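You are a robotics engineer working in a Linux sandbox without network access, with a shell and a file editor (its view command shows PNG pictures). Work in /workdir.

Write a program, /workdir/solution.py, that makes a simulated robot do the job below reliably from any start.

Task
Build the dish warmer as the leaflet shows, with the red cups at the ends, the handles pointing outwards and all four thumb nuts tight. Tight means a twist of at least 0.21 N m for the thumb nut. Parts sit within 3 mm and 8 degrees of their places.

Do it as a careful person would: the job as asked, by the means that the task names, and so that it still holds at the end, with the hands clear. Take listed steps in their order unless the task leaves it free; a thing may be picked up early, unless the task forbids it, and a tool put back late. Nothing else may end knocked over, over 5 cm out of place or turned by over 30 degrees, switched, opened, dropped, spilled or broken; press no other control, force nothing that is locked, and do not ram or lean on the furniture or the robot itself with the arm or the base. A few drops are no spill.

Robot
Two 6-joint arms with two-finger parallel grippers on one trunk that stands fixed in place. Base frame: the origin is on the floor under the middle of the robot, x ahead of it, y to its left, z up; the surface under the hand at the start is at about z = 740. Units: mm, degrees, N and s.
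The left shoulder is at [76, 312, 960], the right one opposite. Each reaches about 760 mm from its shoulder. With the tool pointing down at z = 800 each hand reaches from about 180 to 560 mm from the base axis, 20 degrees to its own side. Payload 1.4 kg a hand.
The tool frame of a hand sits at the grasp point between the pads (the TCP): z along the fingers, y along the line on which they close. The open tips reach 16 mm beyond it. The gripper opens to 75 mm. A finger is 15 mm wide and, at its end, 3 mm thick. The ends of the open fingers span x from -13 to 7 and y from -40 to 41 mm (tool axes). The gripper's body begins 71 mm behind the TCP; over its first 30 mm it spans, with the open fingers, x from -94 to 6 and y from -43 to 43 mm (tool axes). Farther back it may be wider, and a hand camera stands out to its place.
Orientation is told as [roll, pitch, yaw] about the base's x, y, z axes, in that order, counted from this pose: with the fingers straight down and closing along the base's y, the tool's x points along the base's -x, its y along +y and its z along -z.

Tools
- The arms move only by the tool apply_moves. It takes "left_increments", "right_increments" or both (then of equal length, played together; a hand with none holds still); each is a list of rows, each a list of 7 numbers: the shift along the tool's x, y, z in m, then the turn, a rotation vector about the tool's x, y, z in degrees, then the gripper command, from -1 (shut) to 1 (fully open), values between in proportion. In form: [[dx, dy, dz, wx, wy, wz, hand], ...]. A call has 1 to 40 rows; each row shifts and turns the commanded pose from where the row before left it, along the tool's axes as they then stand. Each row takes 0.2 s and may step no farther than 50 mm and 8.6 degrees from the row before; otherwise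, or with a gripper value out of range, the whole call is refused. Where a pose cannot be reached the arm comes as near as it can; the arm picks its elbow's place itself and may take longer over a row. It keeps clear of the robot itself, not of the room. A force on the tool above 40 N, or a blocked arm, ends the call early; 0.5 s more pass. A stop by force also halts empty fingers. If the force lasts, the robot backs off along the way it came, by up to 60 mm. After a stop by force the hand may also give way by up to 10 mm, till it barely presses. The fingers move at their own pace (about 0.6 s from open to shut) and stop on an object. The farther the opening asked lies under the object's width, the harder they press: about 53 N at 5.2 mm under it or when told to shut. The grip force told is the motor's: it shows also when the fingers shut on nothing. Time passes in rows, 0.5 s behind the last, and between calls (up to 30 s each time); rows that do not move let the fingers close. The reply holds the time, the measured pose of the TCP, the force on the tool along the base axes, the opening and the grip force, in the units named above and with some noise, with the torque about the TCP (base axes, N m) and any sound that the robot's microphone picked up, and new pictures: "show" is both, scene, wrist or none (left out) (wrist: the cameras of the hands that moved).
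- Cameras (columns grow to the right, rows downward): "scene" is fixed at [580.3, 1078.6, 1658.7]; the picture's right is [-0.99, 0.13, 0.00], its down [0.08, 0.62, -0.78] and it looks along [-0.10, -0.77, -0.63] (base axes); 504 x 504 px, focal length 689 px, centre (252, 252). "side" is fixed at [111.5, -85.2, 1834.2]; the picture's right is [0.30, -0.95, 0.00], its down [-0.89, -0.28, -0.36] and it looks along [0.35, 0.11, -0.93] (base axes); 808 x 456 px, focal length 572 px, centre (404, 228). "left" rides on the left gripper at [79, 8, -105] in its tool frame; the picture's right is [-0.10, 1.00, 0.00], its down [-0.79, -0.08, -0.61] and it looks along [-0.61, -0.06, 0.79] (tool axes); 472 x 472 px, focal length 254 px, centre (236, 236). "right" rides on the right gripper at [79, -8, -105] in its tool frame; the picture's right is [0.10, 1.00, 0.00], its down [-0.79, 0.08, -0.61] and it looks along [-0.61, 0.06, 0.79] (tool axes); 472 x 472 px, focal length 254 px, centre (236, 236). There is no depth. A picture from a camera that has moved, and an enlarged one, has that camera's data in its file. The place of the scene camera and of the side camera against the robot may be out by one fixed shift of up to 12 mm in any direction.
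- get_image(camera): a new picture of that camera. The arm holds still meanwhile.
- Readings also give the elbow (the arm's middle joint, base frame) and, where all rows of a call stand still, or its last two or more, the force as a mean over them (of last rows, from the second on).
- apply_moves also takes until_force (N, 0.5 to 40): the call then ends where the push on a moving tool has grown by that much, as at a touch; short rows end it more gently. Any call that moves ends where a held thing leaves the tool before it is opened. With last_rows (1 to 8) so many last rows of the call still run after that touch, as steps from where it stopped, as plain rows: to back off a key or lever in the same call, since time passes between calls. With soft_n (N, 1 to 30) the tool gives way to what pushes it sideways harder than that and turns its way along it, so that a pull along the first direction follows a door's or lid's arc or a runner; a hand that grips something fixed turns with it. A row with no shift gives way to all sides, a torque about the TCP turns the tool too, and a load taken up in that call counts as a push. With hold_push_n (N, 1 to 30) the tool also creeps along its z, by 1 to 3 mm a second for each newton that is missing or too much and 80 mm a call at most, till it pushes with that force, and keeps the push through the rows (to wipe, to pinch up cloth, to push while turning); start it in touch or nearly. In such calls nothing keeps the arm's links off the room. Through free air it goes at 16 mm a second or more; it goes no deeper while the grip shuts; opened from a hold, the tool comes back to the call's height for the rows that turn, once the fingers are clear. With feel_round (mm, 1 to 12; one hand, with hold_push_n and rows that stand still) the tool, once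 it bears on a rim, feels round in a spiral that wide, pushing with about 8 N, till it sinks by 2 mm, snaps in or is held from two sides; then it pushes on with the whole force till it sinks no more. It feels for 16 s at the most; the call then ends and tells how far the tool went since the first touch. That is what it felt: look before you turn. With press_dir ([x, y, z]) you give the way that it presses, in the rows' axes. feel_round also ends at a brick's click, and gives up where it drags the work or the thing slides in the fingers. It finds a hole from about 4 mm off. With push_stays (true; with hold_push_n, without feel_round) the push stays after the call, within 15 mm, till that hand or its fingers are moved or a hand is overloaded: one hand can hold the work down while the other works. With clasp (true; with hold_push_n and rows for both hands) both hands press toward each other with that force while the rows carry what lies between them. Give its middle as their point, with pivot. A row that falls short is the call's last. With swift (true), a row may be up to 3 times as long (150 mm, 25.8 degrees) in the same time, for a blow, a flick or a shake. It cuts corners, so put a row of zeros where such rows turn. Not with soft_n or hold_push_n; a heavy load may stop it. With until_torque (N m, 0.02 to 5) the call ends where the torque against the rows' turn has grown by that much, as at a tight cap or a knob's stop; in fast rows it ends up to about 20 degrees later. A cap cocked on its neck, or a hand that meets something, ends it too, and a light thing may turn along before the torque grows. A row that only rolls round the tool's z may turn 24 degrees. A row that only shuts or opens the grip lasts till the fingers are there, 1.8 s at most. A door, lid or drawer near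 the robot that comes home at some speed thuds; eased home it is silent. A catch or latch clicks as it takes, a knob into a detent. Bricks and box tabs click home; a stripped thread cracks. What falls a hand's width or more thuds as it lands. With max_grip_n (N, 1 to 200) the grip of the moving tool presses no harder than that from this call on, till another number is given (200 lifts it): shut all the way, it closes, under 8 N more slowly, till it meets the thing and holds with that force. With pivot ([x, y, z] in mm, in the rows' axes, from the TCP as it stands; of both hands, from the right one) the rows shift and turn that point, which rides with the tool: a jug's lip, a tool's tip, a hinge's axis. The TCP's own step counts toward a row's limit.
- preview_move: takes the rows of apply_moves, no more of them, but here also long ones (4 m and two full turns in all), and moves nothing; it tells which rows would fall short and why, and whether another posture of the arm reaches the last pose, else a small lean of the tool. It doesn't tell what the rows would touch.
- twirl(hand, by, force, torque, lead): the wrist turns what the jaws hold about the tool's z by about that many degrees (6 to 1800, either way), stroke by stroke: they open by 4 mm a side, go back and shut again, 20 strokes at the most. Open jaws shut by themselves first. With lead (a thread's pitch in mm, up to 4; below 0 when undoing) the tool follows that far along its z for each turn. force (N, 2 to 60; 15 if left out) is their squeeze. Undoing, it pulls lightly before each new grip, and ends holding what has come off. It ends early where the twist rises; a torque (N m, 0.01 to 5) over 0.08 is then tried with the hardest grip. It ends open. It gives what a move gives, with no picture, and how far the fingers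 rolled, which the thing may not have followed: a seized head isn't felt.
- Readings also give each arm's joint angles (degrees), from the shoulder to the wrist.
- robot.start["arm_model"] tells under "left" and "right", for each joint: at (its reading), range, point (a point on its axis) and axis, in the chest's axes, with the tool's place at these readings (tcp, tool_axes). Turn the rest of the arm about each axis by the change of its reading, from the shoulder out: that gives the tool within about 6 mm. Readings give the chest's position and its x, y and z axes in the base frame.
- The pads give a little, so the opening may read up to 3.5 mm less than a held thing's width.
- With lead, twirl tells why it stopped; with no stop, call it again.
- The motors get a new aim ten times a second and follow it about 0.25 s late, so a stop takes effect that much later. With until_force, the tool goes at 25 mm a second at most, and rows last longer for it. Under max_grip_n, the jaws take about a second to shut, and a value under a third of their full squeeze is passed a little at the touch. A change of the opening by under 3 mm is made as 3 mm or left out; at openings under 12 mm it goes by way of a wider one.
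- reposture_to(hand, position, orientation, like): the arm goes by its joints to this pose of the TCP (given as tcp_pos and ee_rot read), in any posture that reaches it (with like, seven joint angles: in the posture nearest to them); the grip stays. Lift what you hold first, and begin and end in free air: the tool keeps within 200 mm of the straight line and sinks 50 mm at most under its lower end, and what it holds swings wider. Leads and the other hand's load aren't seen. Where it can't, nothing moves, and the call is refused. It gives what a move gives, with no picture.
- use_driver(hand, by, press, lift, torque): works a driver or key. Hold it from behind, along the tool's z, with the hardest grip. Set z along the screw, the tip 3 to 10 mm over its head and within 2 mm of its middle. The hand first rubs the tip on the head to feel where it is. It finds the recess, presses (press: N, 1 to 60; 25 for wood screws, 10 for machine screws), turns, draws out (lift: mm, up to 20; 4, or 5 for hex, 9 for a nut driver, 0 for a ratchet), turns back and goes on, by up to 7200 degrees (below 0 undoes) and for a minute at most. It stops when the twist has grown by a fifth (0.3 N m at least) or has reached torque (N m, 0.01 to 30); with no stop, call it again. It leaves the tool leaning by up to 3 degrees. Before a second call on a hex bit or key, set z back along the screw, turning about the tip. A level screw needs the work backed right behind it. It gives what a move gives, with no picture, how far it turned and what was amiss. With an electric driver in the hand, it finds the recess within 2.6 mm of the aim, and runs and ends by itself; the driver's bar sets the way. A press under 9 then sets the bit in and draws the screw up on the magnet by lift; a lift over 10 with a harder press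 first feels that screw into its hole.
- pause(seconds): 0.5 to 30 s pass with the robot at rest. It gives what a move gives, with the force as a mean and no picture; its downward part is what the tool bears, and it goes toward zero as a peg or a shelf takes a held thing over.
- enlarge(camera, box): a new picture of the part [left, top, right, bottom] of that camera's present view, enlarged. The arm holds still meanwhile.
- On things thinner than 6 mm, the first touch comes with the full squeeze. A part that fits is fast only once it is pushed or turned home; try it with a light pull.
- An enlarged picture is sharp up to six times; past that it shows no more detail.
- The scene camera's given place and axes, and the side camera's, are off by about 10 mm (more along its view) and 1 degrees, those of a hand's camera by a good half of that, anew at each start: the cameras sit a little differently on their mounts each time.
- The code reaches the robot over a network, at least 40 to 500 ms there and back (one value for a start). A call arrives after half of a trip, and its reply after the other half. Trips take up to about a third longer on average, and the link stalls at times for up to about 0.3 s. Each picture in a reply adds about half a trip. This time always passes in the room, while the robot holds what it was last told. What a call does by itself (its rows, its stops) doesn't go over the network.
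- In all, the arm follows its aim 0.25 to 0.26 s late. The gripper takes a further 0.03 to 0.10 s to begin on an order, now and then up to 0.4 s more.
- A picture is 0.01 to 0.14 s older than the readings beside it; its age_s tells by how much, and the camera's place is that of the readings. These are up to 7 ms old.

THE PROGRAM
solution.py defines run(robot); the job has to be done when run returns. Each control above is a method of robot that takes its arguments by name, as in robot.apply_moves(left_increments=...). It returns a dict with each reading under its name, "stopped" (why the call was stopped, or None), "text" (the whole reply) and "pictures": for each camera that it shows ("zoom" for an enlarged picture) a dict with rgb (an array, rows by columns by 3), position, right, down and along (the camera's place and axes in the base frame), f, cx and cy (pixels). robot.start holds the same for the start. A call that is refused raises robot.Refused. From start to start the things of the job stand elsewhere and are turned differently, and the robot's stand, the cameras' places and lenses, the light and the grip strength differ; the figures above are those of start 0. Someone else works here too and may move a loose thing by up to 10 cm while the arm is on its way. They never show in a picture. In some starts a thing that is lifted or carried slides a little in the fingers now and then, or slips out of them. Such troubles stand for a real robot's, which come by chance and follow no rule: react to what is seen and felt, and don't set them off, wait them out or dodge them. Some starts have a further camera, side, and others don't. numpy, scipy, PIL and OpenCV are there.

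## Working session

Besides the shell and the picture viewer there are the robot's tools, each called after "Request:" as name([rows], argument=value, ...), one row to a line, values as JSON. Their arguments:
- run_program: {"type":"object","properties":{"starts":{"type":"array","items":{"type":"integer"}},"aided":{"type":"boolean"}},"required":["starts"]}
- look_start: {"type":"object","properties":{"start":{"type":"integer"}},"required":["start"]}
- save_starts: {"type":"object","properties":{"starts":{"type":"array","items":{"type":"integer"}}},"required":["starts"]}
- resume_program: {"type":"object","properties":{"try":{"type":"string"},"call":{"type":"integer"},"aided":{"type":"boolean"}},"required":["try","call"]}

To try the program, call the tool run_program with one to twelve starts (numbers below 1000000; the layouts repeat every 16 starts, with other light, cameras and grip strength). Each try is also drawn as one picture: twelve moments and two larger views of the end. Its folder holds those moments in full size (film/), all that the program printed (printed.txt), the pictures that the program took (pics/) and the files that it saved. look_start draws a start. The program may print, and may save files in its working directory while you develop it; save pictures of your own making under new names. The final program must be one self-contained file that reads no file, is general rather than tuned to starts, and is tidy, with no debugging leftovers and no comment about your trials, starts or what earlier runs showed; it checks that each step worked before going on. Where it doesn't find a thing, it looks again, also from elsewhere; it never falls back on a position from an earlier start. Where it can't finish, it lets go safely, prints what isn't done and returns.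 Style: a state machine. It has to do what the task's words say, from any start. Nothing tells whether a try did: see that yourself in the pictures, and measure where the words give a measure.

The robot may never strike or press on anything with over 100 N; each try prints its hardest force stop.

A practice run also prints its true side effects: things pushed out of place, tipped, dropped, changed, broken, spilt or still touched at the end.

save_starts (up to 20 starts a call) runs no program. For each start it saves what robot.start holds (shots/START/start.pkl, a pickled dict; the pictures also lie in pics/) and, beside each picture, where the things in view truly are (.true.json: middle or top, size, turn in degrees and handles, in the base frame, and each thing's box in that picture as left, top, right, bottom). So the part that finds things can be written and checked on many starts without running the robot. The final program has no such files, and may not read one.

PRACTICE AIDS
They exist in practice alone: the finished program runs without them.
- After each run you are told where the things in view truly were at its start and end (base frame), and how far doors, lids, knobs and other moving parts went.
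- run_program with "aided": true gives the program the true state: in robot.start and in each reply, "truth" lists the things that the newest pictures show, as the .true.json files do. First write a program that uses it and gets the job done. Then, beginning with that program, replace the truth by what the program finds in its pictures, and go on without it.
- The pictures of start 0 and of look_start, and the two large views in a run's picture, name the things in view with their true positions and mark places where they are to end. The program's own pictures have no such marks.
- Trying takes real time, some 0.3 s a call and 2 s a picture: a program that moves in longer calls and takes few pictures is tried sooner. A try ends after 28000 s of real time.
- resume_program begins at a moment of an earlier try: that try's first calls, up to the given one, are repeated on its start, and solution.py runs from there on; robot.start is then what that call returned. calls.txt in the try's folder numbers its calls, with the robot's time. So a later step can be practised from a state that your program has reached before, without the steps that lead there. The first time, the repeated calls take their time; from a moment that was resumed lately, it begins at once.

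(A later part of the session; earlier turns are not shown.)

```bash
cd /workdir; sed -n 330,760p dev/src/70_job.py
```

```text
            arm.burden = thing.kind.weight / len(tools)
        self.lost, self.origin = None, thing.frame
        if thing in self.loose:
            self.loose.remove(thing)

    def holders(self):
        return [arm for arm in self.arms if arm.load]

    def carry(self, route, pace=14.0, free=False):
        """Takes the held thing through these poses."""
        self.rig.glide({arm: route @ inv(arm.load.frame) @ arm.tool for arm in self.holders()}, pace, free)

    def let_go(self, rise):
        """Opens the hands that hold something and takes them up and away."""
        arms = self.holders()
        for arm in arms:
            arm.load, arm.burden = None, 0.0
        self.rig.jaws({arm: min(arm.opening + LOOSE + 2, 75) for arm in arms}, relax=True)
        self.rig.glide({arm: [shifted(arm.tool, 10 * Z), shifted(arm.tool, rise * Z)] for arm in arms})

    def lift(self, arm, free=True):
        """Draws what the hand holds straight up, off any peg or rod that it may be on."""
        rise = 22.0
        rods = place(self.base.frame, RODS + np.clip(arm.load.frame[2, 3] - TABLE, 0, ROD_TOP) * Z)
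        if clearance(rods, 0, arm.load.solids, 1, -np.inf).min() < 0:
            rise = max(rise, TABLE + ROD_TOP + 10 - arm.load.skin[:, 2].min())
        way = [shifted(arm.tool, rise * Z), shifted(backed_off(arm.tool), (rise - 22) * Z)]
        self.rig.glide({arm: way}, free=free)

    def see_load(self, arm, view=None):
        view = view or self.rig.look(arm, arm.load.skin, 12)
        if not arm.load.track(view, self.screens(), SLIP, SLID):
            raise Setback(f"the {arm.load.kind.name} cannot be made out in the hand")
        log('    in hand', *(lambda g: (g[:3, 3], g[:3, 2]))(inv(arm.tool) @ arm.load.frame))  #dev

    def pick(self):
        plan = self.plan
        self.take(plan.thing, {plan.arm: plan.pick}, plan.width)
        self.lift(plan.arm)
        self.see_load(plan.arm)
        return State.FIT if plan.rest is None else State.SET_DOWN

    def set_down(self):
        arm, thing = self.plan.arm, self.plan.arm.load
        self.travel(arm, shifted(self.plan.put, 25 * Z))
        seen = thing.track(self.rig.look(arm, thing.skin, 15), self.screens(), SLIP, SLID)
        self.carry(shifted(thing.kind.nearest(self.plan.rest, thing.frame), np.outer([8, -3], Z)), 5)
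        self.let_go(45)
        thing.frame = thing.kind.righted(thing.frame)
        self.settle(thing)
        self.loose.append(thing)
        self.relays += 1
        if not seen:
            self.lose(thing)
        if self.relays > PATIENCE:
            raise Setback(f"the {thing.kind.name} gets no nearer to its seat")
        return State.CHOOSE

    # ---- moving the base and the grid with both hands

    def haul(self, thing, goals):
        plans = [plan_shift(self.arms, thing, goals, self.solids(thing))]
        if thing.kind is GRID and plans[0][0] > TOO_RISKY:
            plans += [plan_shift([arm], thing, goals, self.solids(thing)) for arm in self.arms]
        risk, grasps, route = min(plans, key=lambda plan: plan[0] + TOO_RISKY * (plan is not plans[0]))
        if not np.isfinite(risk):
            self.lose(thing)
            raise Setback(f"the {thing.kind.name} cannot be moved")
        log('  haul', thing.kind.name, len(grasps), risk, route[-1][:3, 3], heading(route[-1]), 'height', route[0][2, 3] - thing.frame[2, 3])  #dev
        if DEV.get('dry'): thing.frame = route[-1]; return  #dev
        self.take(thing, {arm: thing.frame @ grasp for arm, grasp in grasps.items()}, thing.kind.sites[0].width)
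        motions = route @ inv(thing.frame)
        starts = {arm: arm.tool for arm in grasps}
        for part in (motions[:1], motions[:1], motions[1:-1], shifted(motions[-1:], -3 * Z)):
            self.rig.glide({arm: part @ start for arm, start in starts.items()}, 8, free=False)
        thing.frame = route[-1]
        if thing is not self.base:
            self.loose.append(thing)
        self.let_go(60)
        for arm in grasps:
            self.rig.anchor(arm)
        seen = replace(thing, doubt=ROUGH)
        if seen.track(self.rig.look(next(iter(grasps))), self.screens(thing), CREEP, MOVED):
            thing.frame = seen.frame
            self.settle(thing)
        else:
            self.lose(thing)

    def shift(self):
        """Brings the base to where both hands can work on it, once that place is clear."""
        goals = [(shifted(spin(turn), [x, y, TABLE]), abs(x - 350) / 400 + abs(y) / 300)
                 for turn in (-90, 90) for x in range(330, 371, 10) for y in range(-40, 41, 10)]
        parts = [thing for thing in self.loose if thing.kind in PARTS and not thing.kind.weight]
        rooms = np.array([[clearance(part.skin, 0, BASE.shape.solids_at(frame), 30, -np.inf).min()
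                           for part in parts] for frame, _ in goals])
        best = (np.maximum(ELBOW_ROOM - rooms, 0).sum(1) / 20 + [cost for _, cost in goals]).argmin()
        if rooms[best].min(initial=np.inf) < ELBOW_ROOM - 5:
            part = parts[rooms[best].argmin()]
            taken = hull(corners((260, -210, TABLE), (430, 210, TABLE + PLATE)))
            return self.start(plan_aside(self.arms, part, self.solids(part), taken[None]))
        self.haul(self.base, goals)
        return State.CHOOSE

    def lift_grid(self):
        seat, grid = self.todo[0], next(thing for thing in self.loose if thing.kind is GRID)
        goal = GRID.nearest(self.base.frame @ seat.frame, grid.frame)
        hover = shifted(goal, (seat.entry + 25) * Z)
        route = between(shifted(grid.frame, 30 * Z), hover, 6)
        route[1:, 2, 3] = np.minimum(route[0, 2, 3] + 45 * np.arange(1, 6), hover[2, 3])
        risk, grasps = plan_hold(self.arms, grid, np.concatenate([route, goal[None]]), self.solids(grid))
        log('  grid risk', risk)  #dev
        if risk > 2 * TOO_RISKY:
            self.haul(grid, [(shifted(spin(90), [x, y, TABLE + 6]), abs(x - 520) / 400 + abs(y) / 300)
                             for x in range(470, 581, 10) for y in range(-200, 201, 10)])
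            return State.CHOOSE
        self.take(grid, {arm: grid.frame @ grasp for arm, grasp in grasps.items()}, GRID.sites[0].width)
        motions = route @ inv(grid.frame)
        self.rig.glide({arm: motions @ arm.tool for arm in self.arms}, 20, free=False)
        return State.FIT

    # ---- fitting a part into its seat

    def see_base(self, arm, view, drift=CREEP):
        base = self.bases[arm]
        others = [thing for thing in self.loose if thing.kind not in BOARDS]
        screens = solids_of(self.seated(base) + others + ([arm.load] if arm.load else []))
        if not (base.track(view, screens, drift, NUDGED, least=0.55)
                or base.track(self.rig.look(arm), screens, drift, PUSHED)):
            self.lost = self.base
            raise Setback("the base is not where it was")

    def aim(self, arm, spot=ORIGIN):
        """The tool's pose that holds the part this far from its seat, in the base's axes."""
        seat = self.todo[0]
        goal = self.bases[arm].frame @ shifted(seat.frame, spot)
        return seat.kind.nearest(goal, arm.load.frame) @ inv(arm.load.frame) @ arm.tool

    def offset(self, arm):
        """From its seat to the underside of the part where the hand holds it, in the base's axes."""
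        middle = arm.tool if arm.load.kind is GRID else arm.load.frame
        point = np.r_[middle[:2, 3], arm.load.skin[:, 2].min()]
        return (point - place(self.aim(arm) @ inv(arm.tool), point)) @ self.bases[arm].frame[:3, :3]

    def lowest(self, arm):
        """How close over its seat the hand can take the part without touching anything itself."""
        base, heights = self.bases[arm], np.arange(self.todo[0].entry + 4, -1, -1)
        room = hand_clearance(shifted(self.aim(arm), np.outer(heights, Z)), arm.opening,
                              solids_of([base] + self.seated(base)), 1)
        return heights[np.minimum.accumulate(room) > -0.5].min(initial=heights[0] + 1)

    def measure(self, arm, margin=None):
        """Finds both the held part and the base in one picture."""
        spots = np.array([arm.tool[:3, 3], np.r_[arm.tool[:2, 3], TABLE]])
        view = self.rig.look(arm, spots, margin or (38 if arm.load.kind.round else 75))
        self.see_load(arm, view)
        self.see_base(arm, view)
        log('    offset', self.offset(arm), 'tilt', float(angle(arm.load.frame[:3, 2], self.bases[arm].frame[:3, 2])))  #dev

    def lower(self, spots, trims, pace, free=False):
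        """Takes the part through these places, which are given from its seat."""
        self.rig.glide({arm: [self.aim(arm, spot + trim) for spot in spots]
                        for arm, trim in trims.items()}, pace, free)

    def peck(self, trims, depth, stir):
        """Sets the part onto what takes it, presses on, and stirs it round by so many mm."""
        entry = self.todo[0].entry
        circles = list(np.tile(disc(stir, entry - depth, 8), (2, 1))) if stir else []
        self.lower([(entry + 4) * Z, (entry + 1) * Z, (entry - depth) * Z, *circles, (entry - depth) * Z], trims, 3)
        for arm in trims:
            self.measure(arm)

    def trim(self, arm, trim):
        """A better trim for a part that is stuck: the touch tells its true height, and so its distance."""
        offset = self.offset(arm)
        sight = unit(arm.tool[:3, :3] @ (12 * Z - arm.mount[:3, 3])) @ self.bases[arm].frame[:3, :3]
        error = np.clip(offset[2], self.todo[0].entry - 2, self.todo[0].entry) - offset[2]
        offset += 0.7 * sight * np.clip(error / min(sight[2], -0.4), -6, 6)
        log('    stuck', offset, 'trim', trim)  #dev
        return np.clip(trim - 0.7 * offset * [1, 1, 0], -5, 5)

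    def enter(self, trims, lowest):
        """Pecks again and again, ever more firmly, till the part is in."""
        seat = self.todo[0]
        inside = max(seat.entry - 4, (seat.entry + lowest) / 2)
        for depth, stir in PECKS:
            self.peck(trims, depth, stir)
            stuck = [arm for arm in trims if self.offset(arm)[2] > inside]
            if not stuck:
                return
            trims.update({arm: self.trim(arm, trims[arm]) for arm in stuck})
        raise Setback(f"the {seat.kind.name} does not go into its seat")

    def fit_part(self):
        seat, arms = self.todo[0], self.holders()
        if len(arms) == 1:
            self.travel(arms[0], shifted(self.plan.put, (seat.entry - seat.drop + 25) * Z))
        for arm in arms:
            self.bases[arm] = replace(self.base, doubt=spread(3, 2, 0.6, 0.8))
            self.measure(arm, 200)
        lowest = max(seat.drop, *(self.lowest(arm) for arm in arms))
        log('    lowest', lowest)  #dev
        if lowest > max(seat.entry / 2, min(seat.entry + 2, 10), seat.drop):
            raise Setback(f"the {seat.kind.name} lies badly in the hand")
        trims = dict.fromkeys(arms, ORIGIN)
        for height in (7, 5, 5):
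            self.lower([(seat.entry + height) * Z], trims, 8, free=True)
            for arm in arms:
                self.measure(arm)
            if max(np.linalg.norm(self.offset(arm)[:2]) for arm in arms) < 2.5:
                break
        self.enter(trims, lowest)
        if seat.entry - 9 > lowest:
            self.lower([lowest * Z], trims, 9)
            log('    down', *[self.offset(arm) for arm in arms])  #dev
        self.fitter = arms[0]
        self.let_go(max(seat.entry, 20) + 20)
        return State.CHECK

    def check(self):
        seat, arm = self.todo[0], self.fitter
        base = self.bases[arm]
        part = Thing(seat.kind, shifted(base.frame @ seat.frame, seat.thread * Z), spread(2, 3, 4, 1))
        view = self.rig.look(arm, part.skin, 35)
        self.loose.append(part)
        self.see_base(arm, view, CREEP * 4)
        self.base.frame = levelled(base)
        self.settle(self.base)
        part.frame = shifted(base.frame @ seat.frame, seat.thread * Z)
        found = part.track(view, solids_of([base] + self.seated(base)), CREEP, SLID)
        part.move(self.base.frame @ inv(base.frame))
        log('  checked', seat.kind.name, found, gap(seat.kind.nearest(self.base.frame @ seat.frame, part.frame), part.frame))  #dev
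        if not (found and seat.holds(part, self.base)):
            self.lose(part)
            raise Setback(f"the {seat.kind.name} does not sit right")
        return State.CHOOSE

    # ---- tightening a nut

    def stroke(self, arm, nut, most, pace, **options):
        """Turns the hand on about a nut, pressing lightly."""
        arc = arc_over(arm, nut, press=3)
        arc = arc[arc[:, 5] > arm.joints[5] + 1][:most]
        if len(arc):
            self.rig.follow({arm: arc[::-pace][::-1]}, free=False, swift=pace > 7, **options)

    def wind_back(self, arm, nut):
        """Brings the open fingers round the nut, with the wrist wound back."""
        arc = arc_over(arm, nut.frame[:3, 3])
        self.rig.jaws({arm: 46}, relax=True)
        self.rig.follow({arm: arc[:np.searchsorted(arc[:, 5], arm.joints[5]) + 1:20][::-1]}, swift=True)
        self.see_nut(arm, nut)
        tool = arm.tool_at(arc_over(arm, nut.frame[:3, 3])[0])
        if not (close(arm.tool, tool, 3, 5) or self.rig.home_in({arm: tool})):
            raise Setback("the fingers do not get round the thumb nut")

    def see_nut(self, arm, nut):
        view = self.rig.look(arm, nut.skin, 25)
        if not nut.track(view, NOTHING, spread(0.7, 1.5, 0.5, 0.1), spread(4, 3, 2, 0.1)):
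            self.lose(nut)
            raise Setback("the thumb nut is not on its rod")

    def grip_nut(self, arm, squeeze):
        self.rig.jaws({arm: 0}, squeeze=squeeze)
        if abs(arm.opening - NUT.sites[0].width) > 3.5:
            raise Setback("the fingers have missed the thumb nut")

    def spin_on(self, arm, nut):
        """One quick stroke, with a grip that slips before it strains anything; says if the nut resists."""
        self.grip_nut(arm, 40)
        try:
            self.stroke(arm, nut.frame[:3, 3], 360, 12, until_torque=0.2)
        except Stopped:
            self.rig.jaws({arm: 46}, relax=True)
            self.rig.anchor(arm)
            return True
        return arm.twist > TIGHT / 2

    def wrench(self, arm, nut):
        """Twists a nut by steps too short to overstrain it; says whether it has got tight."""
        self.grip_nut(arm, 200)
        for step in [3] * 5 + [4] * 6:
            before = arm.joints[5]  #dev
            self.stroke(arm, nut.frame[:3, 3], step, step)
            log('    wrench moved %.1f' % (arm.joints[5] - before), 'twist', arm.twist, 'w', arm.opening, self.rig.last[arm.hand + '_grip_force'])  #dev
            if arm.twist > TIGHT:
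                return True
        return False

    def tighten(self):
        seat = self.todo[0]
        nut = next(thing for thing in self.loose if thing.kind is NUT and seat.holds(thing, self.base))
        arm, level = self.arms[0 if nut.frame[1, 3] > 0 else 1], place(self.base.frame, seat.frame[:3, 3])[2]
        arm.jaws = 46
        self.travel(arm, shifted(arm.tool_at(arc_over(arm, nut.frame[:3, 3])[0]), 30 * Z))
        nut.doubt = ROUGH
        self.see_nut(arm, nut)
        self.rig.glide({arm: [arm.tool_at(arc_over(arm, nut.frame[:3, 3])[0])]}, 8)
        resists, heights = False, [np.inf] * 2
        for _ in range(STROKES):
            self.wind_back(arm, nut)
            heights.append(nut.frame[2, 3] - level)
            log('    nut height', heights[-1], 'in tool', place(inv(arm.tool), nut.frame[:3, 3]))  #dev
            down = heights[-1] < 2.5 and (resists or heights[-3] - heights[-1] < 0.5)
            if down and self.wrench(arm, nut):
                self.rig.jaws({arm: 46}, relax=True)
                self.rig.glide({arm: [shifted(arm.tool, 40 * Z)]})
                return self.next_seat(nut)
            resists = self.spin_on(arm, nut)
            log('    stroked', arm.joints[5], arm.twist, arm.opening, resists)  #dev
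        raise Setback("the thumb nut does not get tight")

    # ---- when something goes wrong

    def put_back(self):
        """Puts the grid down where it came from, or the base where it is."""
        thing = self.holders()[0].load
        goal = self.origin
        if thing.kind is BASE:
            goal = shifted(spin(heading(thing.frame)), np.r_[thing.frame[:2, 3], TABLE])
        route = between(thing.frame, goal, 6)
        route[:, 2, 3] = TABLE + ROD_TOP + 25 if self.over_base(thing) else thing.frame[2, 3]
        route[-1, 2, 3] = min(route[-1, 2, 3], TABLE + 60)
        self.carry(np.concatenate([route if thing.kind is GRID else route[:0], shifted(goal[None], -3 * Z)]))
        self.let_go(60)
        self.lost = self.base if thing.kind is BASE else Thing(GRID, goal)

    def free(self, arm):
        """Takes a hand up and away from whatever it touches."""
        if arm.load:
            self.lift(arm, free=False)
        elif arm.tool[2, 3] < TABLE + 150:
            self.rig.jaws({arm: max(arm.jaws, min(arm.opening + LOOSE, 75))}, relax=True)
            self.rig.glide({arm: [shifted(arm.tool, 25 * Z), shifted(backed_off(arm.tool), 15 * Z)]}, free=False)
        self.rig.anchor(arm)

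    def recover(self):
        for arm in self.arms:
            if self.plan and self.plan.arm is arm:
                arm.mishaps += [self.plan.pick, self.plan.put]
            if arm.load and arm.opening < 4:
                self.lost = self.base if arm.load.kind is BASE else arm.load
                arm.load, arm.burden = None, 0.0
        self.plan = None
        if any(arm.load.kind.weight for arm in self.holders()):
            self.put_back()
        for arm in self.arms:
            self.free(arm)
        return self.onward

    def give_up(self):
        """Sets down what the hands hold and takes them out of the way, as far as that works."""
        with suppress(*self.troubles):
            self.recover()
        for arm in self.arms:
            with suppress(*self.troubles):
                if arm.load:
                    self.plan = plan_down(arm, self.solids())
                    self.set_down()
            with suppress(*self.troubles):
                if arm.load:
                    self.let_go(45)
                self.park(arm)
        return State.DONE


def run(robot):
    job, state = Job(robot), State.CALIBRATE  #final
    job, state = resumed(robot)  #dev
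    steps = {
        State.CALIBRATE: job.calibrate, State.SURVEY: job.survey, State.SEARCH: job.search,
        State.CHOOSE: job.choose,
        State.SHIFT: job.shift, State.PICK: job.pick, State.LIFT_GRID: job.lift_grid,
        State.SET_DOWN: job.set_down, State.FIT: job.fit_part, State.TIGHTEN: job.tighten,
        State.CHECK: job.check, State.RECOVER: job.recover, State.GIVE_UP: job.give_up,
    }
    while state is not State.DONE:
        checkpoint(job, state)  #dev
        try:
            state = steps[state]()
        except job.troubles as setback:
            log('SETBACK', setback)  #dev
            job.setbacks += 1
            state = State.RECOVER if job.setbacks <= PATIENCE else State.GIVE_UP
        except Exception:  #dev
            import traceback; log('CRASH', traceback.format_exc()); return  #dev
    if job.todo:
        print("Not done:", ", ".join(seat.kind.name for seat in job.todo))
    else:
        print("The dish warmer is built, and its four nuts are tight.")
```

```bash
cd /workdir; cat dev/src/10_math.py dev/src/33_kinds.py dev/src/27_hand.py dev/src/25_parts.py
```

```text
"""Builds the dish warmer of the leaflet with two arms.

Units are mm and degrees, and a pose is a 4 x 4 matrix in the robot's base frame. The file goes
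from geometry over vision, arm control and planning to the job itself, which is a state machine.
"""
import itertools
from contextlib import suppress
from copy import copy
from dataclasses import dataclass, replace
from enum import Enum, auto
from functools import cached_property, lru_cache

import cv2
import numpy as np
from scipy.optimize import least_squares
from scipy.spatial import ConvexHull
from scipy.spatial.transform import Rotation

# ---------------------------------------------------------------- poses

X, Y, Z = np.eye(3)
RAD = np.pi / 180
TABLE = 740.0
HANDS = ("left", "right")
DOWN = np.diag([-1.0, 1.0, -1.0])


def unit(v):
    return v / np.maximum(np.linalg.norm(v, axis=-1, keepdims=True), 1e-9)


def rot(vector):
    """Rotation matrices of rotation vectors."""
    matrices = Rotation.from_rotvec(np.reshape(vector, (-1, 3)) * RAD).as_matrix()
    return matrices.reshape(np.shape(vector) + (3,))


def rotvec(matrix):
    return Rotation.from_matrix(matrix).as_rotvec() / RAD


def pose(position=(0, 0, 0), rotation=np.eye(3)):
    """One pose, or a stack of them."""
    position, rotation = np.asarray(position, float), np.asarray(rotation, float)
    out = np.zeros(np.broadcast_shapes(position.shape[:-1], rotation.shape[:-2]) + (4, 4))
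    out[..., :3, :3], out[..., :3, 3], out[..., 3, 3] = rotation, position, 1
    return out


def spin(angle, axis=Z):
    return pose(rotation=rot(np.multiply.outer(angle, axis)))


def inv(frame):
    return np.linalg.inv(frame)


def place(frame, points):
    """Points given in a frame (or a stack of frames), in that frame's parent."""
    return np.asarray(points, float) @ np.swapaxes(frame[..., :3, :3], -1, -2) + (
        frame[..., None, :3, 3] if np.ndim(points) > 1 else frame[..., :3, 3])


def nudged(frame, step):
    """The frame shifted by step[:3] and turned about its own origin by step[3:]."""
    return pose(frame[:3, 3] + step[..., :3], rot(step[..., 3:]) @ frame[:3, :3])


def shifted(frame, shift):
    return pose(frame[..., :3, 3] + shift, frame[..., :3, :3])


def gap(frame, other):
    """The step that nudges the frame onto the other one."""
    turn = rotvec(other[..., :3, :3] @ np.swapaxes(frame[..., :3, :3], -1, -2))
    return np.concatenate([other[..., :3, 3] - frame[..., :3, 3], turn], -1)


def close(frame, other, distance, degrees):
    step = gap(frame, other)
    return np.linalg.norm(step[:3]) < distance and np.linalg.norm(step[3:]) < degrees


def angle(a, b):
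    return np.degrees(np.arccos(np.clip(np.sum(unit(a) * unit(b), -1), -1, 1)))


def swing(a, b):
    """The shortest rotation vector that turns direction a onto direction b."""
    return unit(np.cross(a, b)) * angle(a, b)


def heading(frame):
    return np.degrees(np.arctan2(frame[1, 0], frame[0, 0]))


def wrap(degrees):
    return (degrees + 180) % 360 - 180


def spread(across, up, tilt, turn):
    """Covariance of a pose from its standard deviations."""
    return np.diag(np.square([across, across, up, tilt, tilt, turn], dtype=float))



# ---------------------------------------------------------------- kinds of things and their seats

@dataclass
class Site:
    """Two opposite faces that the fingers can hold: their middle, normal, distance and height."""
    point: np.ndarray
    axis: np.ndarray
    width: float
    height: float


@dataclass(eq=False)
class Kind:
    name: str
    shape: Shape
    colour: str
    count: int
    rests: list                  # how it may rest: a tilt about its x, and headings worth trying
    lean: float                  # how far it may lean beyond that
    sites: tuple = ()
    round: bool = False
    mirror: np.ndarray = None    # an axis about which half a turn changes nothing
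    weight: float = 0.0
    stands: tuple = (0,)         # the tilts at which it may be set down

    def on_table(self, frame):
        return shifted(frame, (TABLE - place(frame, self.shape.skin)[:, 2].min()) * Z)

    def righted(self, frame):
        """The pose into which it rocks back if it is set down leaning."""
        if angle(frame[:3, 2], Z) < 45:
            frame = pose(frame[:3, 3], rot(swing(frame[:3, 2], Z)) @ frame[:3, :3])
        return self.on_table(frame)

    def resting(self):
        """Its resting poses over the origin of the table."""
        for tilt, headings in self.rests:
            yield from spin(np.array(headings, float)) @ self.on_table(spin(tilt, X))

    def alike(self, frame):
        """The poses in which it looks as in this one."""
        frames = frame[None]
        if self.round:
            frames = frame @ spin(np.degrees(np.arctan2(frame[2, 1], frame[2, 0])) + every(15))
        if self.mirror is not None:
            frames = np.concatenate([frames, frames @ spin(180, self.mirror)])
        return frames

    def nearest(self, goal, frame):
        """Of the poses in which it looks as in the goal, the one least turned from the frame."""
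        goals = [goal] if self.mirror is None else [goal, goal @ spin(180, self.mirror)]
        if self.round:
            goals = [pose(g[:3, 3], rot(swing(frame[:3, 2], g[:3, 2])) @ frame[:3, :3]) for g in goals]
        return min(goals, key=lambda g: np.linalg.norm(gap(frame, g)[3:]))


def every(step, end=360):
    return np.arange(0.0, end, step)


UPRIGHT = (0, [0])
BASE = Kind("base", base_shape(), "green", 1, [(0, every(6))], 0.5, weight=22.0, sites=[
    Site(rod + 86 * Z, axis, 8, 0) for rod in RODS for axis in disc(1, 0, 18)[:9]])
RED_CUP, BLUE_CUP = (
    Kind(colour + " cup", round_shape(23.5, 20, (20.6, 0)), colour, 2, [UPRIGHT], 8,
         [Site(ORIGIN, Y, 47, 20)], round=True) for colour in ("red", "blue"))
LIGHT = Kind("tea light", round_shape(19, 16), "white", 4, [UPRIGHT, (20, every(72))], 8,
             [Site(ORIGIN, Y, 38, 16)], round=True)
SNUFFER = Kind("snuffer", snuffer_shape(), "brass", 1, [UPRIGHT, (90, every(24))], 8,
               [Site(-6 * Z, Y, 24, 12)], round=True, stands=(0, 20, 90))
PILLAR = Kind("pillar", round_shape(10, 55, (4.5, 4.5)), "white", 4, [UPRIGHT, (90, every(15, 180))],
              5, [Site(ORIGIN, Y, 20, 55), Site(ORIGIN, Z, 55, 0)], round=True, mirror=Y, stands=(0, 90))
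GRID = Kind("grid", grid_shape(), "black", 1, [(0, every(4, 180))], 1, mirror=Z, weight=2.0, sites=[
    Site(np.array([x, y, 0]), X, 22, 12) for x in (-145, 145) for y in (-37.5, 0, 37.5)])
HANDLE = Kind("handle", handle_shape(), "brown", 2, [(0, every(9))], 4, [
    Site(ORIGIN, X, 22, 10), Site(np.array([44.2, 0, 3]), X, 15.5, 16),
    Site(np.array([24, 32, 0]), Y, 10, 10), Site(np.array([24, -32, 0]), Y, 10, 10)])
NUT = Kind("thumb nut", nut_shape(), "brass", 4, [UPRIGHT, (40, every(45))], 8,
           [Site(2.5 * Z, Y, 27.6, 9)], round=True)
BOARDS = [Kind("board", board_shape(length, pegs), "pale", 1, [(0, every(4, 33) - 16)], 0.5)
          for length, pegs in ((280, [(69, y, 0) for y in (-105, -35, 35, 105)]), (240, [(11, -96, 0)]))]
PARTS = [RED_CUP, BLUE_CUP, LIGHT, SNUFFER, PILLAR, GRID, HANDLE, NUT]


@dataclass(eq=False)
class Seat:
    """The place of a part on the base."""
    kind: Kind
    frame: np.ndarray
    entry: float         # how far over its seat the part first meets what takes it
    drop: float = 1.0    # how far over its seat it may be let go
    lean: float = 6.0    # how far it may lean till the nuts press it down
    thread: float = 0.0  # how far it has to be screwed down

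    def holds(self, thing, base):
        step = gap(self.kind.nearest(base.frame @ self.frame, thing.frame), thing.frame)
        return (np.linalg.norm(step[:2]) < 3 and -3 < step[2] < 3 + self.thread + self.lean / 12
                and np.linalg.norm(step[3:]) < self.lean)


def seats():
    """All the seats, in the order of the leaflet."""
    pillar_top = PLATE + 55
    grid_top, handle_top = pillar_top + 12, pillar_top + 22
    cups = zip((RED_CUP, BLUE_CUP, BLUE_CUP, RED_CUP), RINGS)
    return (
        [Seat(kind, pose(ring + (PLATE + 10) * Z), 4, 0) for kind, ring in cups]
        + [Seat(LIGHT, pose(ring + (PLATE + 20) * Z), 8, 1) for ring in RINGS]
        + [Seat(SNUFFER, pose(PEG + (PLATE + 12) * Z), 14, 2)]
        + [Seat(PILLAR, pose(rod + (PLATE + 27.5) * Z), ROD_TOP - PLATE, 2) for rod in RODS]
        + [Seat(GRID, pose((pillar_top + 6) * Z), ROD_TOP - pillar_top)]
        + [Seat(HANDLE, spin(turn) @ pose((145, 0, grid_top + 5)), ROD_TOP - grid_top, 2, lean=13)
           for turn in (0, 180)]
        + [Seat(NUT, pose(rod + (handle_top + 7) * Z), ROD_TOP - handle_top, 6, thread=8)
           for rod in RODS])

# A finger at some places along the tool's z: how far it reaches to -x, and how thick it is.
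FINGER = np.array([(-71.0, -94.0, 15.0), (-47.0, -64.0, 23.0), (-11.6, -30.0, 7.5), (16.0, -6.0, 2.7)])
FINGER_BACK = 6.3


def hand_screens(opening):
    """The solids of a hand that block the sight of its own camera, in the tool's frame."""
    pieces = [corners((-100, -55, -200), (8, 55, -64))]
    for s, k in itertools.product((-1, 1), range(3)):
        pieces.append([(x, s * (opening / 2 + y), z + 0.8) for z, far, thick in FINGER[k:k + 2]
                       for x, y in ((FINGER_BACK + 0.8, -0.8), (FINGER_BACK + 0.8, thick + 0.8),
                                    (far - 0.8, -0.8), (far - 0.8, 3))])
    return np.array([hull(piece) for piece in pieces])


@lru_cache(maxsize=None)
def hand_balls():
    """Balls that make up the shut hand, its camera and its wrist: [x, y, z, radius, finger]."""
    balls = [(79, 0, -105, 26, 0), (40, 0, -122, 16, 0), (-44, 0, -125, 48, 0), (-44, 0, -170, 66, 0)]
    balls += [(x, y, -85, 14, 0) for x in np.linspace(-83, -5, 5) for y in np.linspace(-34, 34, 4)]
    balls += [(-83, y, -60, 13, 0) for y in (-25, 0, 25)]
    for z in (14.6, 11, 7, 2, -4, -11, -19, -28, -38, -49, -61):
        far, thick = (np.interp(z, FINGER[:, 0], FINGER[:, k]) for k in (1, 2))
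        radius = thick / 2
        count = int((FINGER_BACK - far) / max(5, 1.5 * radius)) + 1
        balls += [(x, s * radius, z, radius, s) for s in (-1, 1)
                  for x in np.linspace(far + radius, FINGER_BACK - radius, count)]
    return np.array(balls)


def hand_clearance(tools, opening, solids, enough):
    """How far the hand stays from everything at each of its poses."""
    balls = hand_balls()
    apart = np.reshape(opening, (-1, 1)) / 2 * tools[:, :3, 1]
    points = place(tools, balls[:, :3]) + balls[:, 4:] * apart[:, None]
    return clearance(points, balls[:, 3], solids, enough).min(-1)

# ---------------------------------------------------------------- the parts

ORIGIN = np.zeros(3)
UP, UNDER, OUT, IN = (0, 1), (0, -1), (1, 0), (-1, 0)
PLATE, ROD_TOP = 14.4, 105.0
RODS = np.array([[x, y, 0.0] for x in (-145, 145) for y in (45, -45)])
RINGS = np.array([[x, 12, 0.0] for x in (-90, -30, 30, 90)])
PEG = np.array([0, -44, 0.0])


def base_shape():
    """The origin lies on the table under the plate's middle, and x runs along the plate."""
    shape = Shape(3.0, 0.25)
    shape.solid(corners((-165, -65, 0), (165, 65, PLATE)))
    for s in (-1, 1):
        shape.line((-162, 65 * s, PLATE), (162, 65 * s, PLATE), Z, s * Y, bevel=3.0)
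        shape.line((165 * s, -62, PLATE), (165 * s, 62, PLATE), Z, s * X, bevel=3.0)
    for ring, (radius, wall) in itertools.product(RINGS, ((24.2, IN), (27.7, OUT))):
        shape.circle(ring + (PLATE + 4) * Z, radius, UP, wall, shading=1)
        shape.circle(ring + PLATE * Z, radius, UNDER, wall, shading=1, weight=0.6)
    for rod in RODS:
        shape.flank(rod + (PLATE + 2) * Z, 3.95, ROD_TOP - 3, 3.95, weight=0.7)
        shape.circle(rod + ROD_TOP * Z, 3.0, UP, (1, 1), weight=0.5)
        shape.drum(rod, 4.1, PLATE, ROD_TOP)
    shape.flank(PEG + PLATE * Z, 3.95, PLATE + 13, 3.95)
    shape.drum(PEG, 4.1, PLATE, PLATE + 14)
    return shape


def round_shape(radius, height, holes=(0.0, 0.0)):
    """A drum about its middle, with holes in its top and bottom."""
    shape = Shape(2.0)
    shape.grazing = min(shape.grazing, 2 / height)
    for hole, z, face in zip(holes, (height / 2, -height / 2), (UP, UNDER)):
        shape.circle(z * Z, radius, face, OUT)
        if hole:
            shape.circle(z * Z, hole, face, face)
    shape.flank(-height / 2 * Z, radius, height / 2, radius)
    shape.drum(ORIGIN, radius, -height / 2, height / 2)
    return shape


def nut_shape():
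    """A fluted disc on a boss; the origin lies at half its height."""
    shape = Shape(1.5)
    shape.circle(7 * Z, 13.3, UP, OUT)
    shape.circle(7 * Z, 4.1, UP, UP, weight=2)
    shape.circle(-2.1 * Z, 13.3, UNDER, OUT, weight=0.7)
    shape.circle(-7 * Z, 7.9, UNDER, OUT)
    shape.circle(-7 * Z, 4.1, UNDER, UNDER)
    shape.flank(-1 * Z, 13.8, 6, 13.8, weight=0.5)
    shape.drum(ORIGIN, 13.8, -2.1, 7)
    shape.drum(ORIGIN, 7.9, -7, -2.1)
    return shape


def snuffer_shape():
    """The origin lies where the straight foot goes over into the cone."""
    shape = Shape(1.5)
    shape.circle(-12 * Z, 12.0, UNDER, OUT)
    shape.circle(-12 * Z, 4.5, UNDER, UNDER)
    profile = [(-12, 12.0), (0, 12.0), (18, 4.0), (23, 5.5)]
    for (low, radius), (high, top_radius) in zip(profile, profile[1:]):
        shape.flank(low * Z, radius, high, top_radius)
    shape.circle(23 * Z, 5.5, (0.4, 1), (1, -0.3))
    shape.drum(ORIGIN, 12.0, -12, 0)
    shape.drum(ORIGIN, 12.0, 0, 25, 4.0)
    return shape


def grid_shape():
    """Its ends count for more than its long bars, which look the same all along."""
    shape = Shape(1.5)
    for rod, s in itertools.product(RODS, (-1, 1)):
        shape.circle(rod + 6 * s * Z, 4.75, (0, s), (0, s))
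    shape.pitch = 3.0
    for x in (-145, 145):
        shape.bar((x - 11, -60, -6), (x + 11, 60, 6), 0.0)
    shape.pitch = 12.0
    for y in (-56, -19, 19, 56):
        shape.bar((-134, y - 4, -6), (134, y + 4, 6), 0.6, along=[0])
    return shape


def handle_shape():
    """The origin lies in the middle of the bar with the holes, and x points to the grip."""
    shape = Shape(3.0)
    shape.bar((-11, -60, -5), (11, 60, 5), 0.0)
    shape.bar((36.5, -40, -5), (52, 40, 11), 3.0)
    for s in (-1, 1):
        shape.bar((11, 32 * s - 5, -5), (36.5, 32 * s + 5, 5), 0.6, along=[0])
        shape.circle(45 * s * Y + 5 * Z, 4.75, UP, UP)
        shape.circle(45 * s * Y - 5 * Z, 4.75, UNDER, UNDER)
    return shape


def board_shape(length, pegs):
    """One of the boards that the parts are laid out on; the origin lies in its top."""
    shape = Shape(5.0)
    shape.solid(corners((-95, -length / 2, -8), (95, length / 2, 0)))
    for s in (-1, 1):
        shape.line((95 * s, -length / 2, 0), (95 * s, length / 2, 0), Z, s * X, shading=1)
        shape.line((-95, s * length / 2, 0), (95, s * length / 2, 0), Z, s * Y, shading=1)
    for peg in np.array(pegs, float):
        shape.flank(peg, 3.5, 10, 3.5, weight=2)
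        shape.drum(peg, 4.5, 0, 12)
    return shape


def finger_outline(opening):
    """The dark outline of both fingers as the hand's camera sees it, in the tool's frame."""
    shape = Shape(1.5)
    back = [(6.2, 3.1, 13.4), (6.2, 7.5, -11.6), (6.3, 11.6, -21.6), (6.3, 18.0, -36.5)]
    face = [(-9.0, 0.1, 11.4), (-22.0, 0.4, -2.8), (-30.0, 1.0, -11.8)]
    tip = [(7.3, 0.6, 14.1), (7.3, 2.5, 14.1)]
    for s in (-1, 1):
        for line, outside, count in ((back, s * Y, 1), (face, -s * Y, 1), (tip, Z, 6)):
            points = (np.array(line) + opening / 2 * Y) * [1, s, 1]
            for start, end in zip(points, points[1:]):
                shape.line(start, end, outside, (X - Z + outside) / 3, shading=1, weight=count)
    return shape
```

```bash
cd /workdir; cat dev/src/30_view.py dev/src/35_find.py
```

```text
# ---------------------------------------------------------------- fitting shapes to pictures

RANDOM = np.random.default_rng(0)

# The range of each colour in log(red / green), log(blue / green) and log(green).
COLOURS = {
    "red": ((0.42, -0.52, 0), (3, 0.2, 6)),
    "blue": ((-0.9, -0.05, 0), (0.12, 3, 6)),
    "green": ((-0.9, -0.6, 0), (0.0, -0.12, 6)),
    "white": ((-0.12, -0.31, 4.6), (0.16, 0.1, 6)),
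    "black": ((-0.05, -0.36, 0), (0.26, 0.1, 4.75)),
    "brass": ((-0.1, -5, 0), (0.8, -0.82, 6)),
    "brown": ((0.46, -0.8, 0), (0.9, -0.3, 6)),
    "pale": ((0.03, -0.52, 4.4), (0.29, -0.25, 6)),
}


class View:
    """A picture, the pose of its camera and the solids known to block its sight."""

    def __init__(self, picture, camera, screens=NOTHING):
        self.rgb = np.ascontiguousarray(picture["rgb"], np.uint8)
        self.size = np.array(self.rgb.shape[1::-1])
        self.f, self.centre = picture["f"], np.array([picture["cx"], picture["cy"]]) - 0.5
        self.camera, self.screens = camera, screens
        self.suggestions, self._fields = {}, {}

    @cached_property
    def tone(self):
        return cv2.GaussianBlur(16 * np.sqrt(self.rgb.astype(np.float32) + 4), (0, 0), 0.8)

    @cached_property
    def halved(self):
        cx, cy = (self.centre + 0.5) / 2
        small = cv2.resize(self.rgb, None, fx=0.5, fy=0.5, interpolation=cv2.INTER_AREA)
        return View(dict(rgb=small, f=self.f / 2, cx=cx, cy=cy), self.camera, self.screens)

    @cached_property
    def hues(self):
        logs = np.log(cv2.GaussianBlur(self.rgb, (0, 0), 0.8).astype(np.float32) + 4)
        return cv2.transform(logs, np.array([[1.0, -1, 0], [0, -1, 1], [0, 1, 0]]))

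    def coloured(self, colour):
        return cv2.inRange(self.hues, *COLOURS[colour])

    @property
    def eye(self):
        return self.camera[:3, 3]

    def project(self, points):
        local = (points - self.eye) @ self.camera[:3, :3]
        return self.centre + self.f * local[..., :2] / np.maximum(local[..., 2:], 1)

    def ray(self, pixels):
        local = np.insert((pixels - self.centre) / self.f, 2, 1.0, axis=-1)
        return local @ self.camera[:3, :3].T

    def on_level(self, pixels, z):
        ray = self.ray(pixels)
        return self.eye + ray * (z - self.eye[2]) / np.minimum(ray[..., 2:], -1e-3)

    def inside(self, pixels, margin=3):
        return ((pixels >= margin) & (pixels < self.size - margin)).all(-1)

    def field(self, blur):
        """The direction of the sharp edges near each pixel, as a doubled angle."""
        if not self._fields:
            gx, gy = (cv2.Sobel(self.tone, -1, k, 1 - k) / 8 for k in (1, 0))
            xx, xy, yy = (np.einsum("ijk,ijk->ij", a, b) for a, b in ((gx, gx), (gx, gy), (gy, gy)))
            strength = np.sqrt(xx + yy)
            sharp = np.maximum(strength - cv2.GaussianBlur(strength, (0, 0), 2.5), 0)
            scale = sharp ** 2 / (sharp ** 2 + 1.5 ** 2) / (xx + yy + 1e-3)
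            self._fields[0] = np.dstack([(xx - yy) * scale, 2 * xy * scale])
        if blur not in self._fields:
            self._fields[blur] = cv2.GaussianBlur(self._fields[0], (0, 0), blur) * max(1, blur / 1.3)
        return self._fields[blur]


def sample(image, pixels):
    return cv2.remap(image, np.ascontiguousarray(pixels, np.float32), None, cv2.INTER_LINEAR)


class Trace:
    """The edges of a shape where a view should show them, and how they move with its pose."""

    def __init__(self, view, shape, frame, screens=NOTHING, most=None):
        points, tangents, bright, weight = shape.outline(frame, view.eye)
        keep = np.flatnonzero((weight > 0) & view.inside(view.project(points)))
        framed = weight[keep].sum() / max(weight.sum(), 1)
        if most and len(keep) > most:
            keep = keep[np.linspace(0, len(keep) - 1, most).astype(int)]
        if len(shape.solids) > 1:
            keep = keep[~hidden(points[keep], view.eye, shape.solids_at(frame), 1.3)]
        bare = max(len(keep), 1)
        keep = keep[~hidden(points[keep], view.eye, np.concatenate([view.screens, screens]))]
        self.seen = framed * len(keep) / bare
        self.view, self.keep, self.points, self.weight = view, keep, points[keep], weight[keep]
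        self.pixels = view.project(self.points)
        axes = view.camera[:3, :3].T
        depth = (self.points - view.eye) @ axes[2]
        slant = (self.pixels - view.centre) / view.f
        shift = (axes[:2] - slant[..., None] * axes[2]) * (view.f / depth)[:, None, None]
        lever = (self.points - frame[:3, 3])[:, None]
        self.motion = np.concatenate([shift, np.cross(lever, shift) * RAD], -1)
        self.along = unit(np.einsum("nij,nj->ni", shift, tangents[keep]))
        self.normal = self.along[:, ::-1] * [1, -1]
        self.across = np.einsum("ni,nij->nj", self.normal, self.motion)
        self.shading = np.sign(np.einsum("nj,nj->n", self.across[:, :3], bright[keep]))
        nx, ny = self.normal.T
        self.doubled = np.c_[nx * nx - ny * ny, 2 * nx * ny] * self.weight[:, None]

    def match(self, steps, blur):
        """How well the picture's edges agree with the trace after each of the steps."""
        moved = self.pixels + (steps @ self.motion.reshape(-1, 6).T).reshape(len(steps), -1, 2)
        found = sample(self.view.field(blur), moved)
        return found.reshape(len(steps), -1) @ self.doubled.ravel() / self.weight.sum()

    def peaks(self, reach):
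        """Offsets along the normals, and strengths, of the edges within reach of the trace."""
        offsets = np.arange(-reach - 1, reach + 1.1, 0.5)
        line = self.pixels[:, None] + offsets[:, None] * self.normal[:, None]
        tone = sum(sample(self.view.tone, line + k * self.along[:, None]) for k in (-1.5, 0, 1.5))
        slope = (tone[:, 2:] - tone[:, :-2]) / 3
        size = np.linalg.norm(slope, axis=2)
        before, here, after = size[:, :-2], size[:, 1:-1], size[:, 2:]
        peak = (here >= before) & (here > after)
        peak &= slope[:, 1:-1].sum(2) * self.shading[:, None] >= 0
        fine = 0.25 * (before - after) / np.minimum(before - 2 * here + after, -1e-6)
        strength = peak * here ** 2 / (here ** 2 + 4.0 ** 2)
        return offsets[2:-2] + fine.clip(-0.25, 0.25), strength


@dataclass
class Fit:
    frame: np.ndarray
    information: np.ndarray    # what the pictures alone tell about the pose
    support: float             # share of the visible edges that were found
    seen: float                # share of the edges that were visible
    evidence: float = 0.0      # how many edge points were found
    vagueness: float = 0.0     # by what share the thing's size may be out

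    @property
    def merit(self):
        return self.support * min(1, 0.5 + self.seen)


def search(view, shape, frame, doubt, screens):
    """Tries many poses within the doubt, ever closer round the best ones."""
    trace = Trace(view, shape, frame, screens, most=130)
    if len(trace.keep) < 8:
        return frame
    root = np.linalg.cholesky(doubt)
    stretch = trace.across @ root
    sizes, ways = np.linalg.eigh(stretch.T @ stretch / len(stretch))
    sizes, ways = np.sqrt(np.maximum(sizes, 1e-6)), root @ ways
    blurs = [b for b in (8, 5, 3, 2, 1.3) if b <= max(2, sizes.max() / 2)]
    count = int(np.clip(30 * np.prod(np.maximum(1, sizes / blurs[0])), 400, 4000))
    tries = RANDOM.normal(size=(count, 6)) * 1.2 * (sizes > 0.5)
    for blur in blurs:
        for _ in range(2):
            score = trace.match(tries @ ways.T, blur) - 0.004 * np.sum(tries ** 2, 1)
            best = tries[np.argsort(-score)[:25]]
            shake = RANDOM.normal(size=(250, 6)) * np.minimum(0.7 * blur / sizes, 0.5)
            tries = np.vstack([best, np.repeat(best, 10, 0) + shake * (sizes > 0.5)])
    return nudged(frame, ways @ best[0])


def fit(view, shape, guess, doubt, screens, frame):
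    """Draws a shape from a start near the guess onto the edges of a view."""
    prior = np.linalg.inv(doubt)
    for reach, widths in ((6, (2.5, 1.8, 1.3, 1.0)), (3, (1.0, 0.8, 0.7, 0.7))):
        trace = Trace(view, shape, frame, screens, most=400)
        if len(trace.keep) < 6:
            return Fit(guess, np.zeros((6, 6)), 0.0, 0.0)
        play = shape.tolerance * view.f / np.median(np.linalg.norm(trace.points - view.eye, axis=1))
        offsets, strength = trace.peaks(reach + round(2 * play))
        step, pull = np.zeros(6), gap(frame, guess)
        for width in np.hypot(widths, play):
            miss = offsets - (trace.across @ step)[:, None]
            share = strength * np.exp(-0.5 * (miss / width) ** 2)
            total = share.sum(1)
            trust = trace.weight * total / (total + 0.15) / (1 + width ** 2)
            target = (share * miss).sum(1) / (total + 1e-9)
            information = trace.across.T @ (trace.across * trust[:, None])
            step += np.linalg.solve(information + prior,
                                    trace.across.T @ (trust * target) + prior @ (pull - step))
        frame = nudged(frame, step)
    found = (strength * np.exp(-0.5 * miss ** 2 / (1.1 ** 2 + play ** 2))).max(1)
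    evidence = found @ trace.weight
    return Fit(frame, information, evidence / trace.weight.sum(), trace.seen, evidence,
               0.15 / np.linalg.norm(np.ptp(trace.points, axis=0) + 1))


def best_fit(view, shape, guess, doubt, screens=NOTHING, searches=2):
    """The best of a fit that starts at the guess and of some that search round it first."""
    starts = [guess] + [search(view, shape, guess, doubt, screens) for _ in range(searches)]
    if searches and view.f > 2 * np.linalg.norm(guess[:3, 3] - view.eye):
        starts.append(best_fit(view.halved, shape, guess, doubt, screens, searches).frame)
    fits = [fit(view, shape, guess, doubt, screens, start) for start in starts]
    return max(fits, key=lambda fitted: fitted.merit)


def about(eye, frame, slack):
    """The doubt about where a camera sees a thing, from the doubt about the camera's pose."""
    lever = np.eye(6)
    lever[:3, 3:] = np.cross(np.eye(3), frame[:3, 3] - eye).T * RAD
    return lever @ slack @ lever.T


def blur_of(fitted, eye, slack):
    """The doubt left by a fit: that of its edges, of the camera's pose and of the thing's size."""
    sight = np.r_[fitted.frame[:3, 3] - eye, 0, 0, 0] * fitted.vagueness
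    return (2 * np.linalg.inv(fitted.information + 1e-4 * np.eye(6))
            + about(eye, fitted.frame, slack) + np.outer(sight, sight))


# ---------------------------------------------------------------- finding things

SLACK = spread(0.7, 0.7, 0.2, 0.2)    # how well the pose of a calibrated camera is known
EXACT = spread(0.1, 0.1, 0.02, 0.02)

LEAFLET = hull(corners((750, -330, 0), (900, 330, 1000)))    # the room that it may take up


def lit_patches(shape, frame):
    """The patches of a shape that face the lamps, and their normals."""
    normals = shape.patches[1] @ frame[:3, :3].T
    return place(frame, shape.patches[0])[normals[:, 2] > 0.6], normals[normals[:, 2] > 0.6]


@dataclass(eq=False)
class Thing:
    kind: Kind
    frame: np.ndarray
    doubt: np.ndarray = None
    merit: float = 0.0

    @property
    def solids(self):
        return self.kind.shape.solids_at(self.frame)

    @property
    def skin(self):
        return place(self.frame, self.kind.shape.skin)

    def move(self, motion):
        turn = np.kron(np.eye(2), motion[:3, :3])
        self.frame, self.doubt = motion @ self.frame, turn @ self.doubt @ turn.T

    def fitted(self, view, screens, searches, more=0.0):
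        doubt = self.doubt + about(view.eye, self.frame, SLACK) + more
        return best_fit(view, self.kind.shape, self.frame, doubt, screens, searches)

    def sighted(self, view, screens, searches):
        """Fits the thing in a view; the support is cut down where the colour is wrong."""
        fitted = self.fitted(view, screens, searches)
        points, normals = lit_patches(self.kind.shape, fitted.frame)
        points = points[(np.sum(normals * unit(view.eye - points), 1) > 0.2)
                        & view.inside(view.project(points))]
        points = points[::len(points) // 60 + 1]
        points = points[~hidden(points, view.eye, np.concatenate([view.screens, screens]))]
        if len(points) > 5:
            share = sample(view.coloured(self.kind.colour), view.project(points)[None]).mean() / 255
            fitted.support *= min(1, 0.5 + share)
        return fitted

    def update(self, frame, blur):
        gain = self.doubt @ np.linalg.inv(self.doubt + blur)
        self.frame = nudged(self.frame, gain @ gap(self.frame, frame))
        self.doubt = self.doubt - gain @ self.doubt

    def weigh(self, views, screens=NOTHING):
        """Refines the pose in all the views that show it, and notes how well they bear it out."""
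        sums = np.array([0.2, 0.5])
        for view in views:
            if view.inside(view.project(self.skin)).any():
                fitted = self.sighted(view, screens, searches=1)
                if fitted.seen > 0.3:
                    sums += fitted.seen ** 2 * np.array([fitted.support, 1])
                    if fitted.support > 0.5:
                        self.update(fitted.frame, blur_of(fitted, view.eye, SLACK))
        self.merit = sums[0] / sums[1]

    def track(self, view, screens, drift, jump, least=0.48):
        """Follows the thing into a new view; it has drifted a little, or else it has jumped."""
        self.doubt = self.doubt + drift
        fitted = self.fitted(view, screens, 2)
        for more in (jump * spread(1, 1, 0, 0), jump):
            if fitted.support < 0.78:
                wider = self.fitted(view, screens, 3, more)
                if wider.merit > fitted.merit + 0.03 and wider.evidence > fitted.evidence:
                    fitted = wider
        log('    track', self.kind.name, 'sup %.2f seen %.2f' % (fitted.support, fitted.seen), gap(self.frame, fitted.frame), shot(view, self.kind, fitted.frame, screens))  #dev
        if fitted.support < least or fitted.seen < 0.04:
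            return False
        step, blur = gap(self.frame, fitted.frame), blur_of(fitted, view.eye, EXACT)
        if step @ np.linalg.solve(self.doubt + blur, step) > 20:
            self.doubt = self.doubt + jump
        self.update(fitted.frame, blur)
        self.merit = fitted.support
        return True

    def overlaps(self, other):
        """Whether the two would have to go through one another."""
        if np.linalg.norm(gap(self.frame, other.frame)[:3]) > 250:
            return False
        if (self.kind in BOARDS) != (other.kind in BOARDS):
            return False
        return any((clearance(place(a.frame, a.kind.shape.core), 0, b.solids, 0, -np.inf) < -2.5).any()
                   for a, b in ((self, other), (other, self)))


def solids_of(things):
    return np.concatenate([NOTHING] + [thing.solids for thing in things])


def scan(view, kind, level=0.0):
    """Resting poses at which the colours and edges of a view suggest a thing, the best first."""
    shape, found = kind.shape, []
    size = np.ptp(shape.skin, axis=0).max()
    stride = 2 if size < 100 else 3 if size < 200 else 4
    mask = cv2.erode(view.coloured(kind.colour), np.ones((2, 2)))
    rows, columns = np.nonzero(cv2.dilate(mask, np.ones((stride ** 2 + 1,) * 2))[::stride, ::stride])
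    pixels = np.c_[columns, rows] * stride
    for rest in shifted(np.array(list(kind.resting())), level * Z):
        tops = lit_patches(shape, rest)[0]
        mark = tops.mean(0) if kind in BOARDS else min(tops, key=lambda p: np.hypot(p[0], p[1]))
        spots = view.on_level(pixels, mark[2] + (4 if size < 200 else 0)) - mark
        spots = spots[(spots[:, 0] > 130) & (spots[:, 0] < 790) & (abs(spots[:, 1]) < 680)]
        cells = (spots[:, :2] // max(70, size / 2)) @ [1, 1000]
        for steps in (spots[cells == key] for key in np.unique(cells)):
            middle = steps.mean(0)
            trace = Trace(view, shape, shifted(rest, middle), most=70 if size < 200 else 120)
            if trace.seen > 0.25 and len(trace.keep) > 10:
                score = trace.match(np.c_[steps - middle, 0 * steps], stride) * min(1, 0.5 + trace.seen)
                for _ in range(2):
                    best = score.argmax()
                    found.append((score[best], shifted(rest, steps[best])))
                    score[np.linalg.norm(steps - steps[best], axis=1) < 25] = -1
    chosen = []
    for score, frame in sorted(found, key=lambda item: -item[0])[:300]:
        near = [other for other in chosen if np.linalg.norm(frame[:3, 3] - other[:3, 3]) < 22]
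        if score > 0.12 and len(near) < 3 and all(
                np.linalg.norm(gap(frame, other)[3:]) > 20 for other in near):
            chosen.append(frame)
    return chosen[:8 + 2 * kind.count]


def suggestions(view, kind, level):
    """The things of a kind that one view seems to show at about this height over the table."""
    if (kind, level) not in view.suggestions:
        view.suggestions[kind, level] = things = []
        for frame in scan(view, kind, level):
            thing = Thing(kind, frame, spread(4, 4, kind.lean, 5))
            fitted = thing.sighted(view, NOTHING, 0)
            if fitted.support > 0.52 and fitted.seen > 0.3:
                thing.update(fitted.frame, blur_of(fitted, view.eye, SLACK))
                things.append(replace(thing, merit=fitted.merit))
    return [replace(thing) for thing in view.suggestions[kind, level]]


def compatible(things, known):
    """The things of the greatest merit that can all be there together, the surest first."""
    clash = lru_cache(maxsize=None)(Thing.overlaps)

    def admitted(order):
        found = []
        for thing in order:
            fellows = sum(other.kind is thing.kind for other in [*known, *found])
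            if fellows < thing.kind.count and not any(clash(thing, other) for other in found):
                found.append(thing)
        return found

    ranked, best = sorted(things, key=lambda thing: -thing.merit), []
    for thing in ranked:
        best = max(best, admitted([thing, *best, *ranked]),
                   key=lambda found: sum(one.merit - 0.5 for one in found))
    return sorted(best, key=lambda thing: -thing.merit)


def identify(views, kinds, known, levels=(0.0,)):
    """The things of these kinds that the views show besides the known ones."""
    candidates = [thing for case in itertools.product(views, kinds, levels) for thing in suggestions(*case)]
    weighed, screens = [], solids_of(thing for thing in known if thing.kind not in BOARDS)
    for thing in sorted(candidates, key=lambda thing: -thing.merit):
        twins = [other for other in weighed if other.kind is thing.kind and other.overlaps(thing)]
        printed = thing.kind.round and (LEAFLET @ thing.frame[:, 3]).max() < 20
        if len(twins) < 3 and not printed and not any(thing.overlaps(other) for other in known):
            thing.weigh(views, screens)
            weighed.append(thing)
    return compatible([thing for thing in weighed if thing.merit > 0.52], known)
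```

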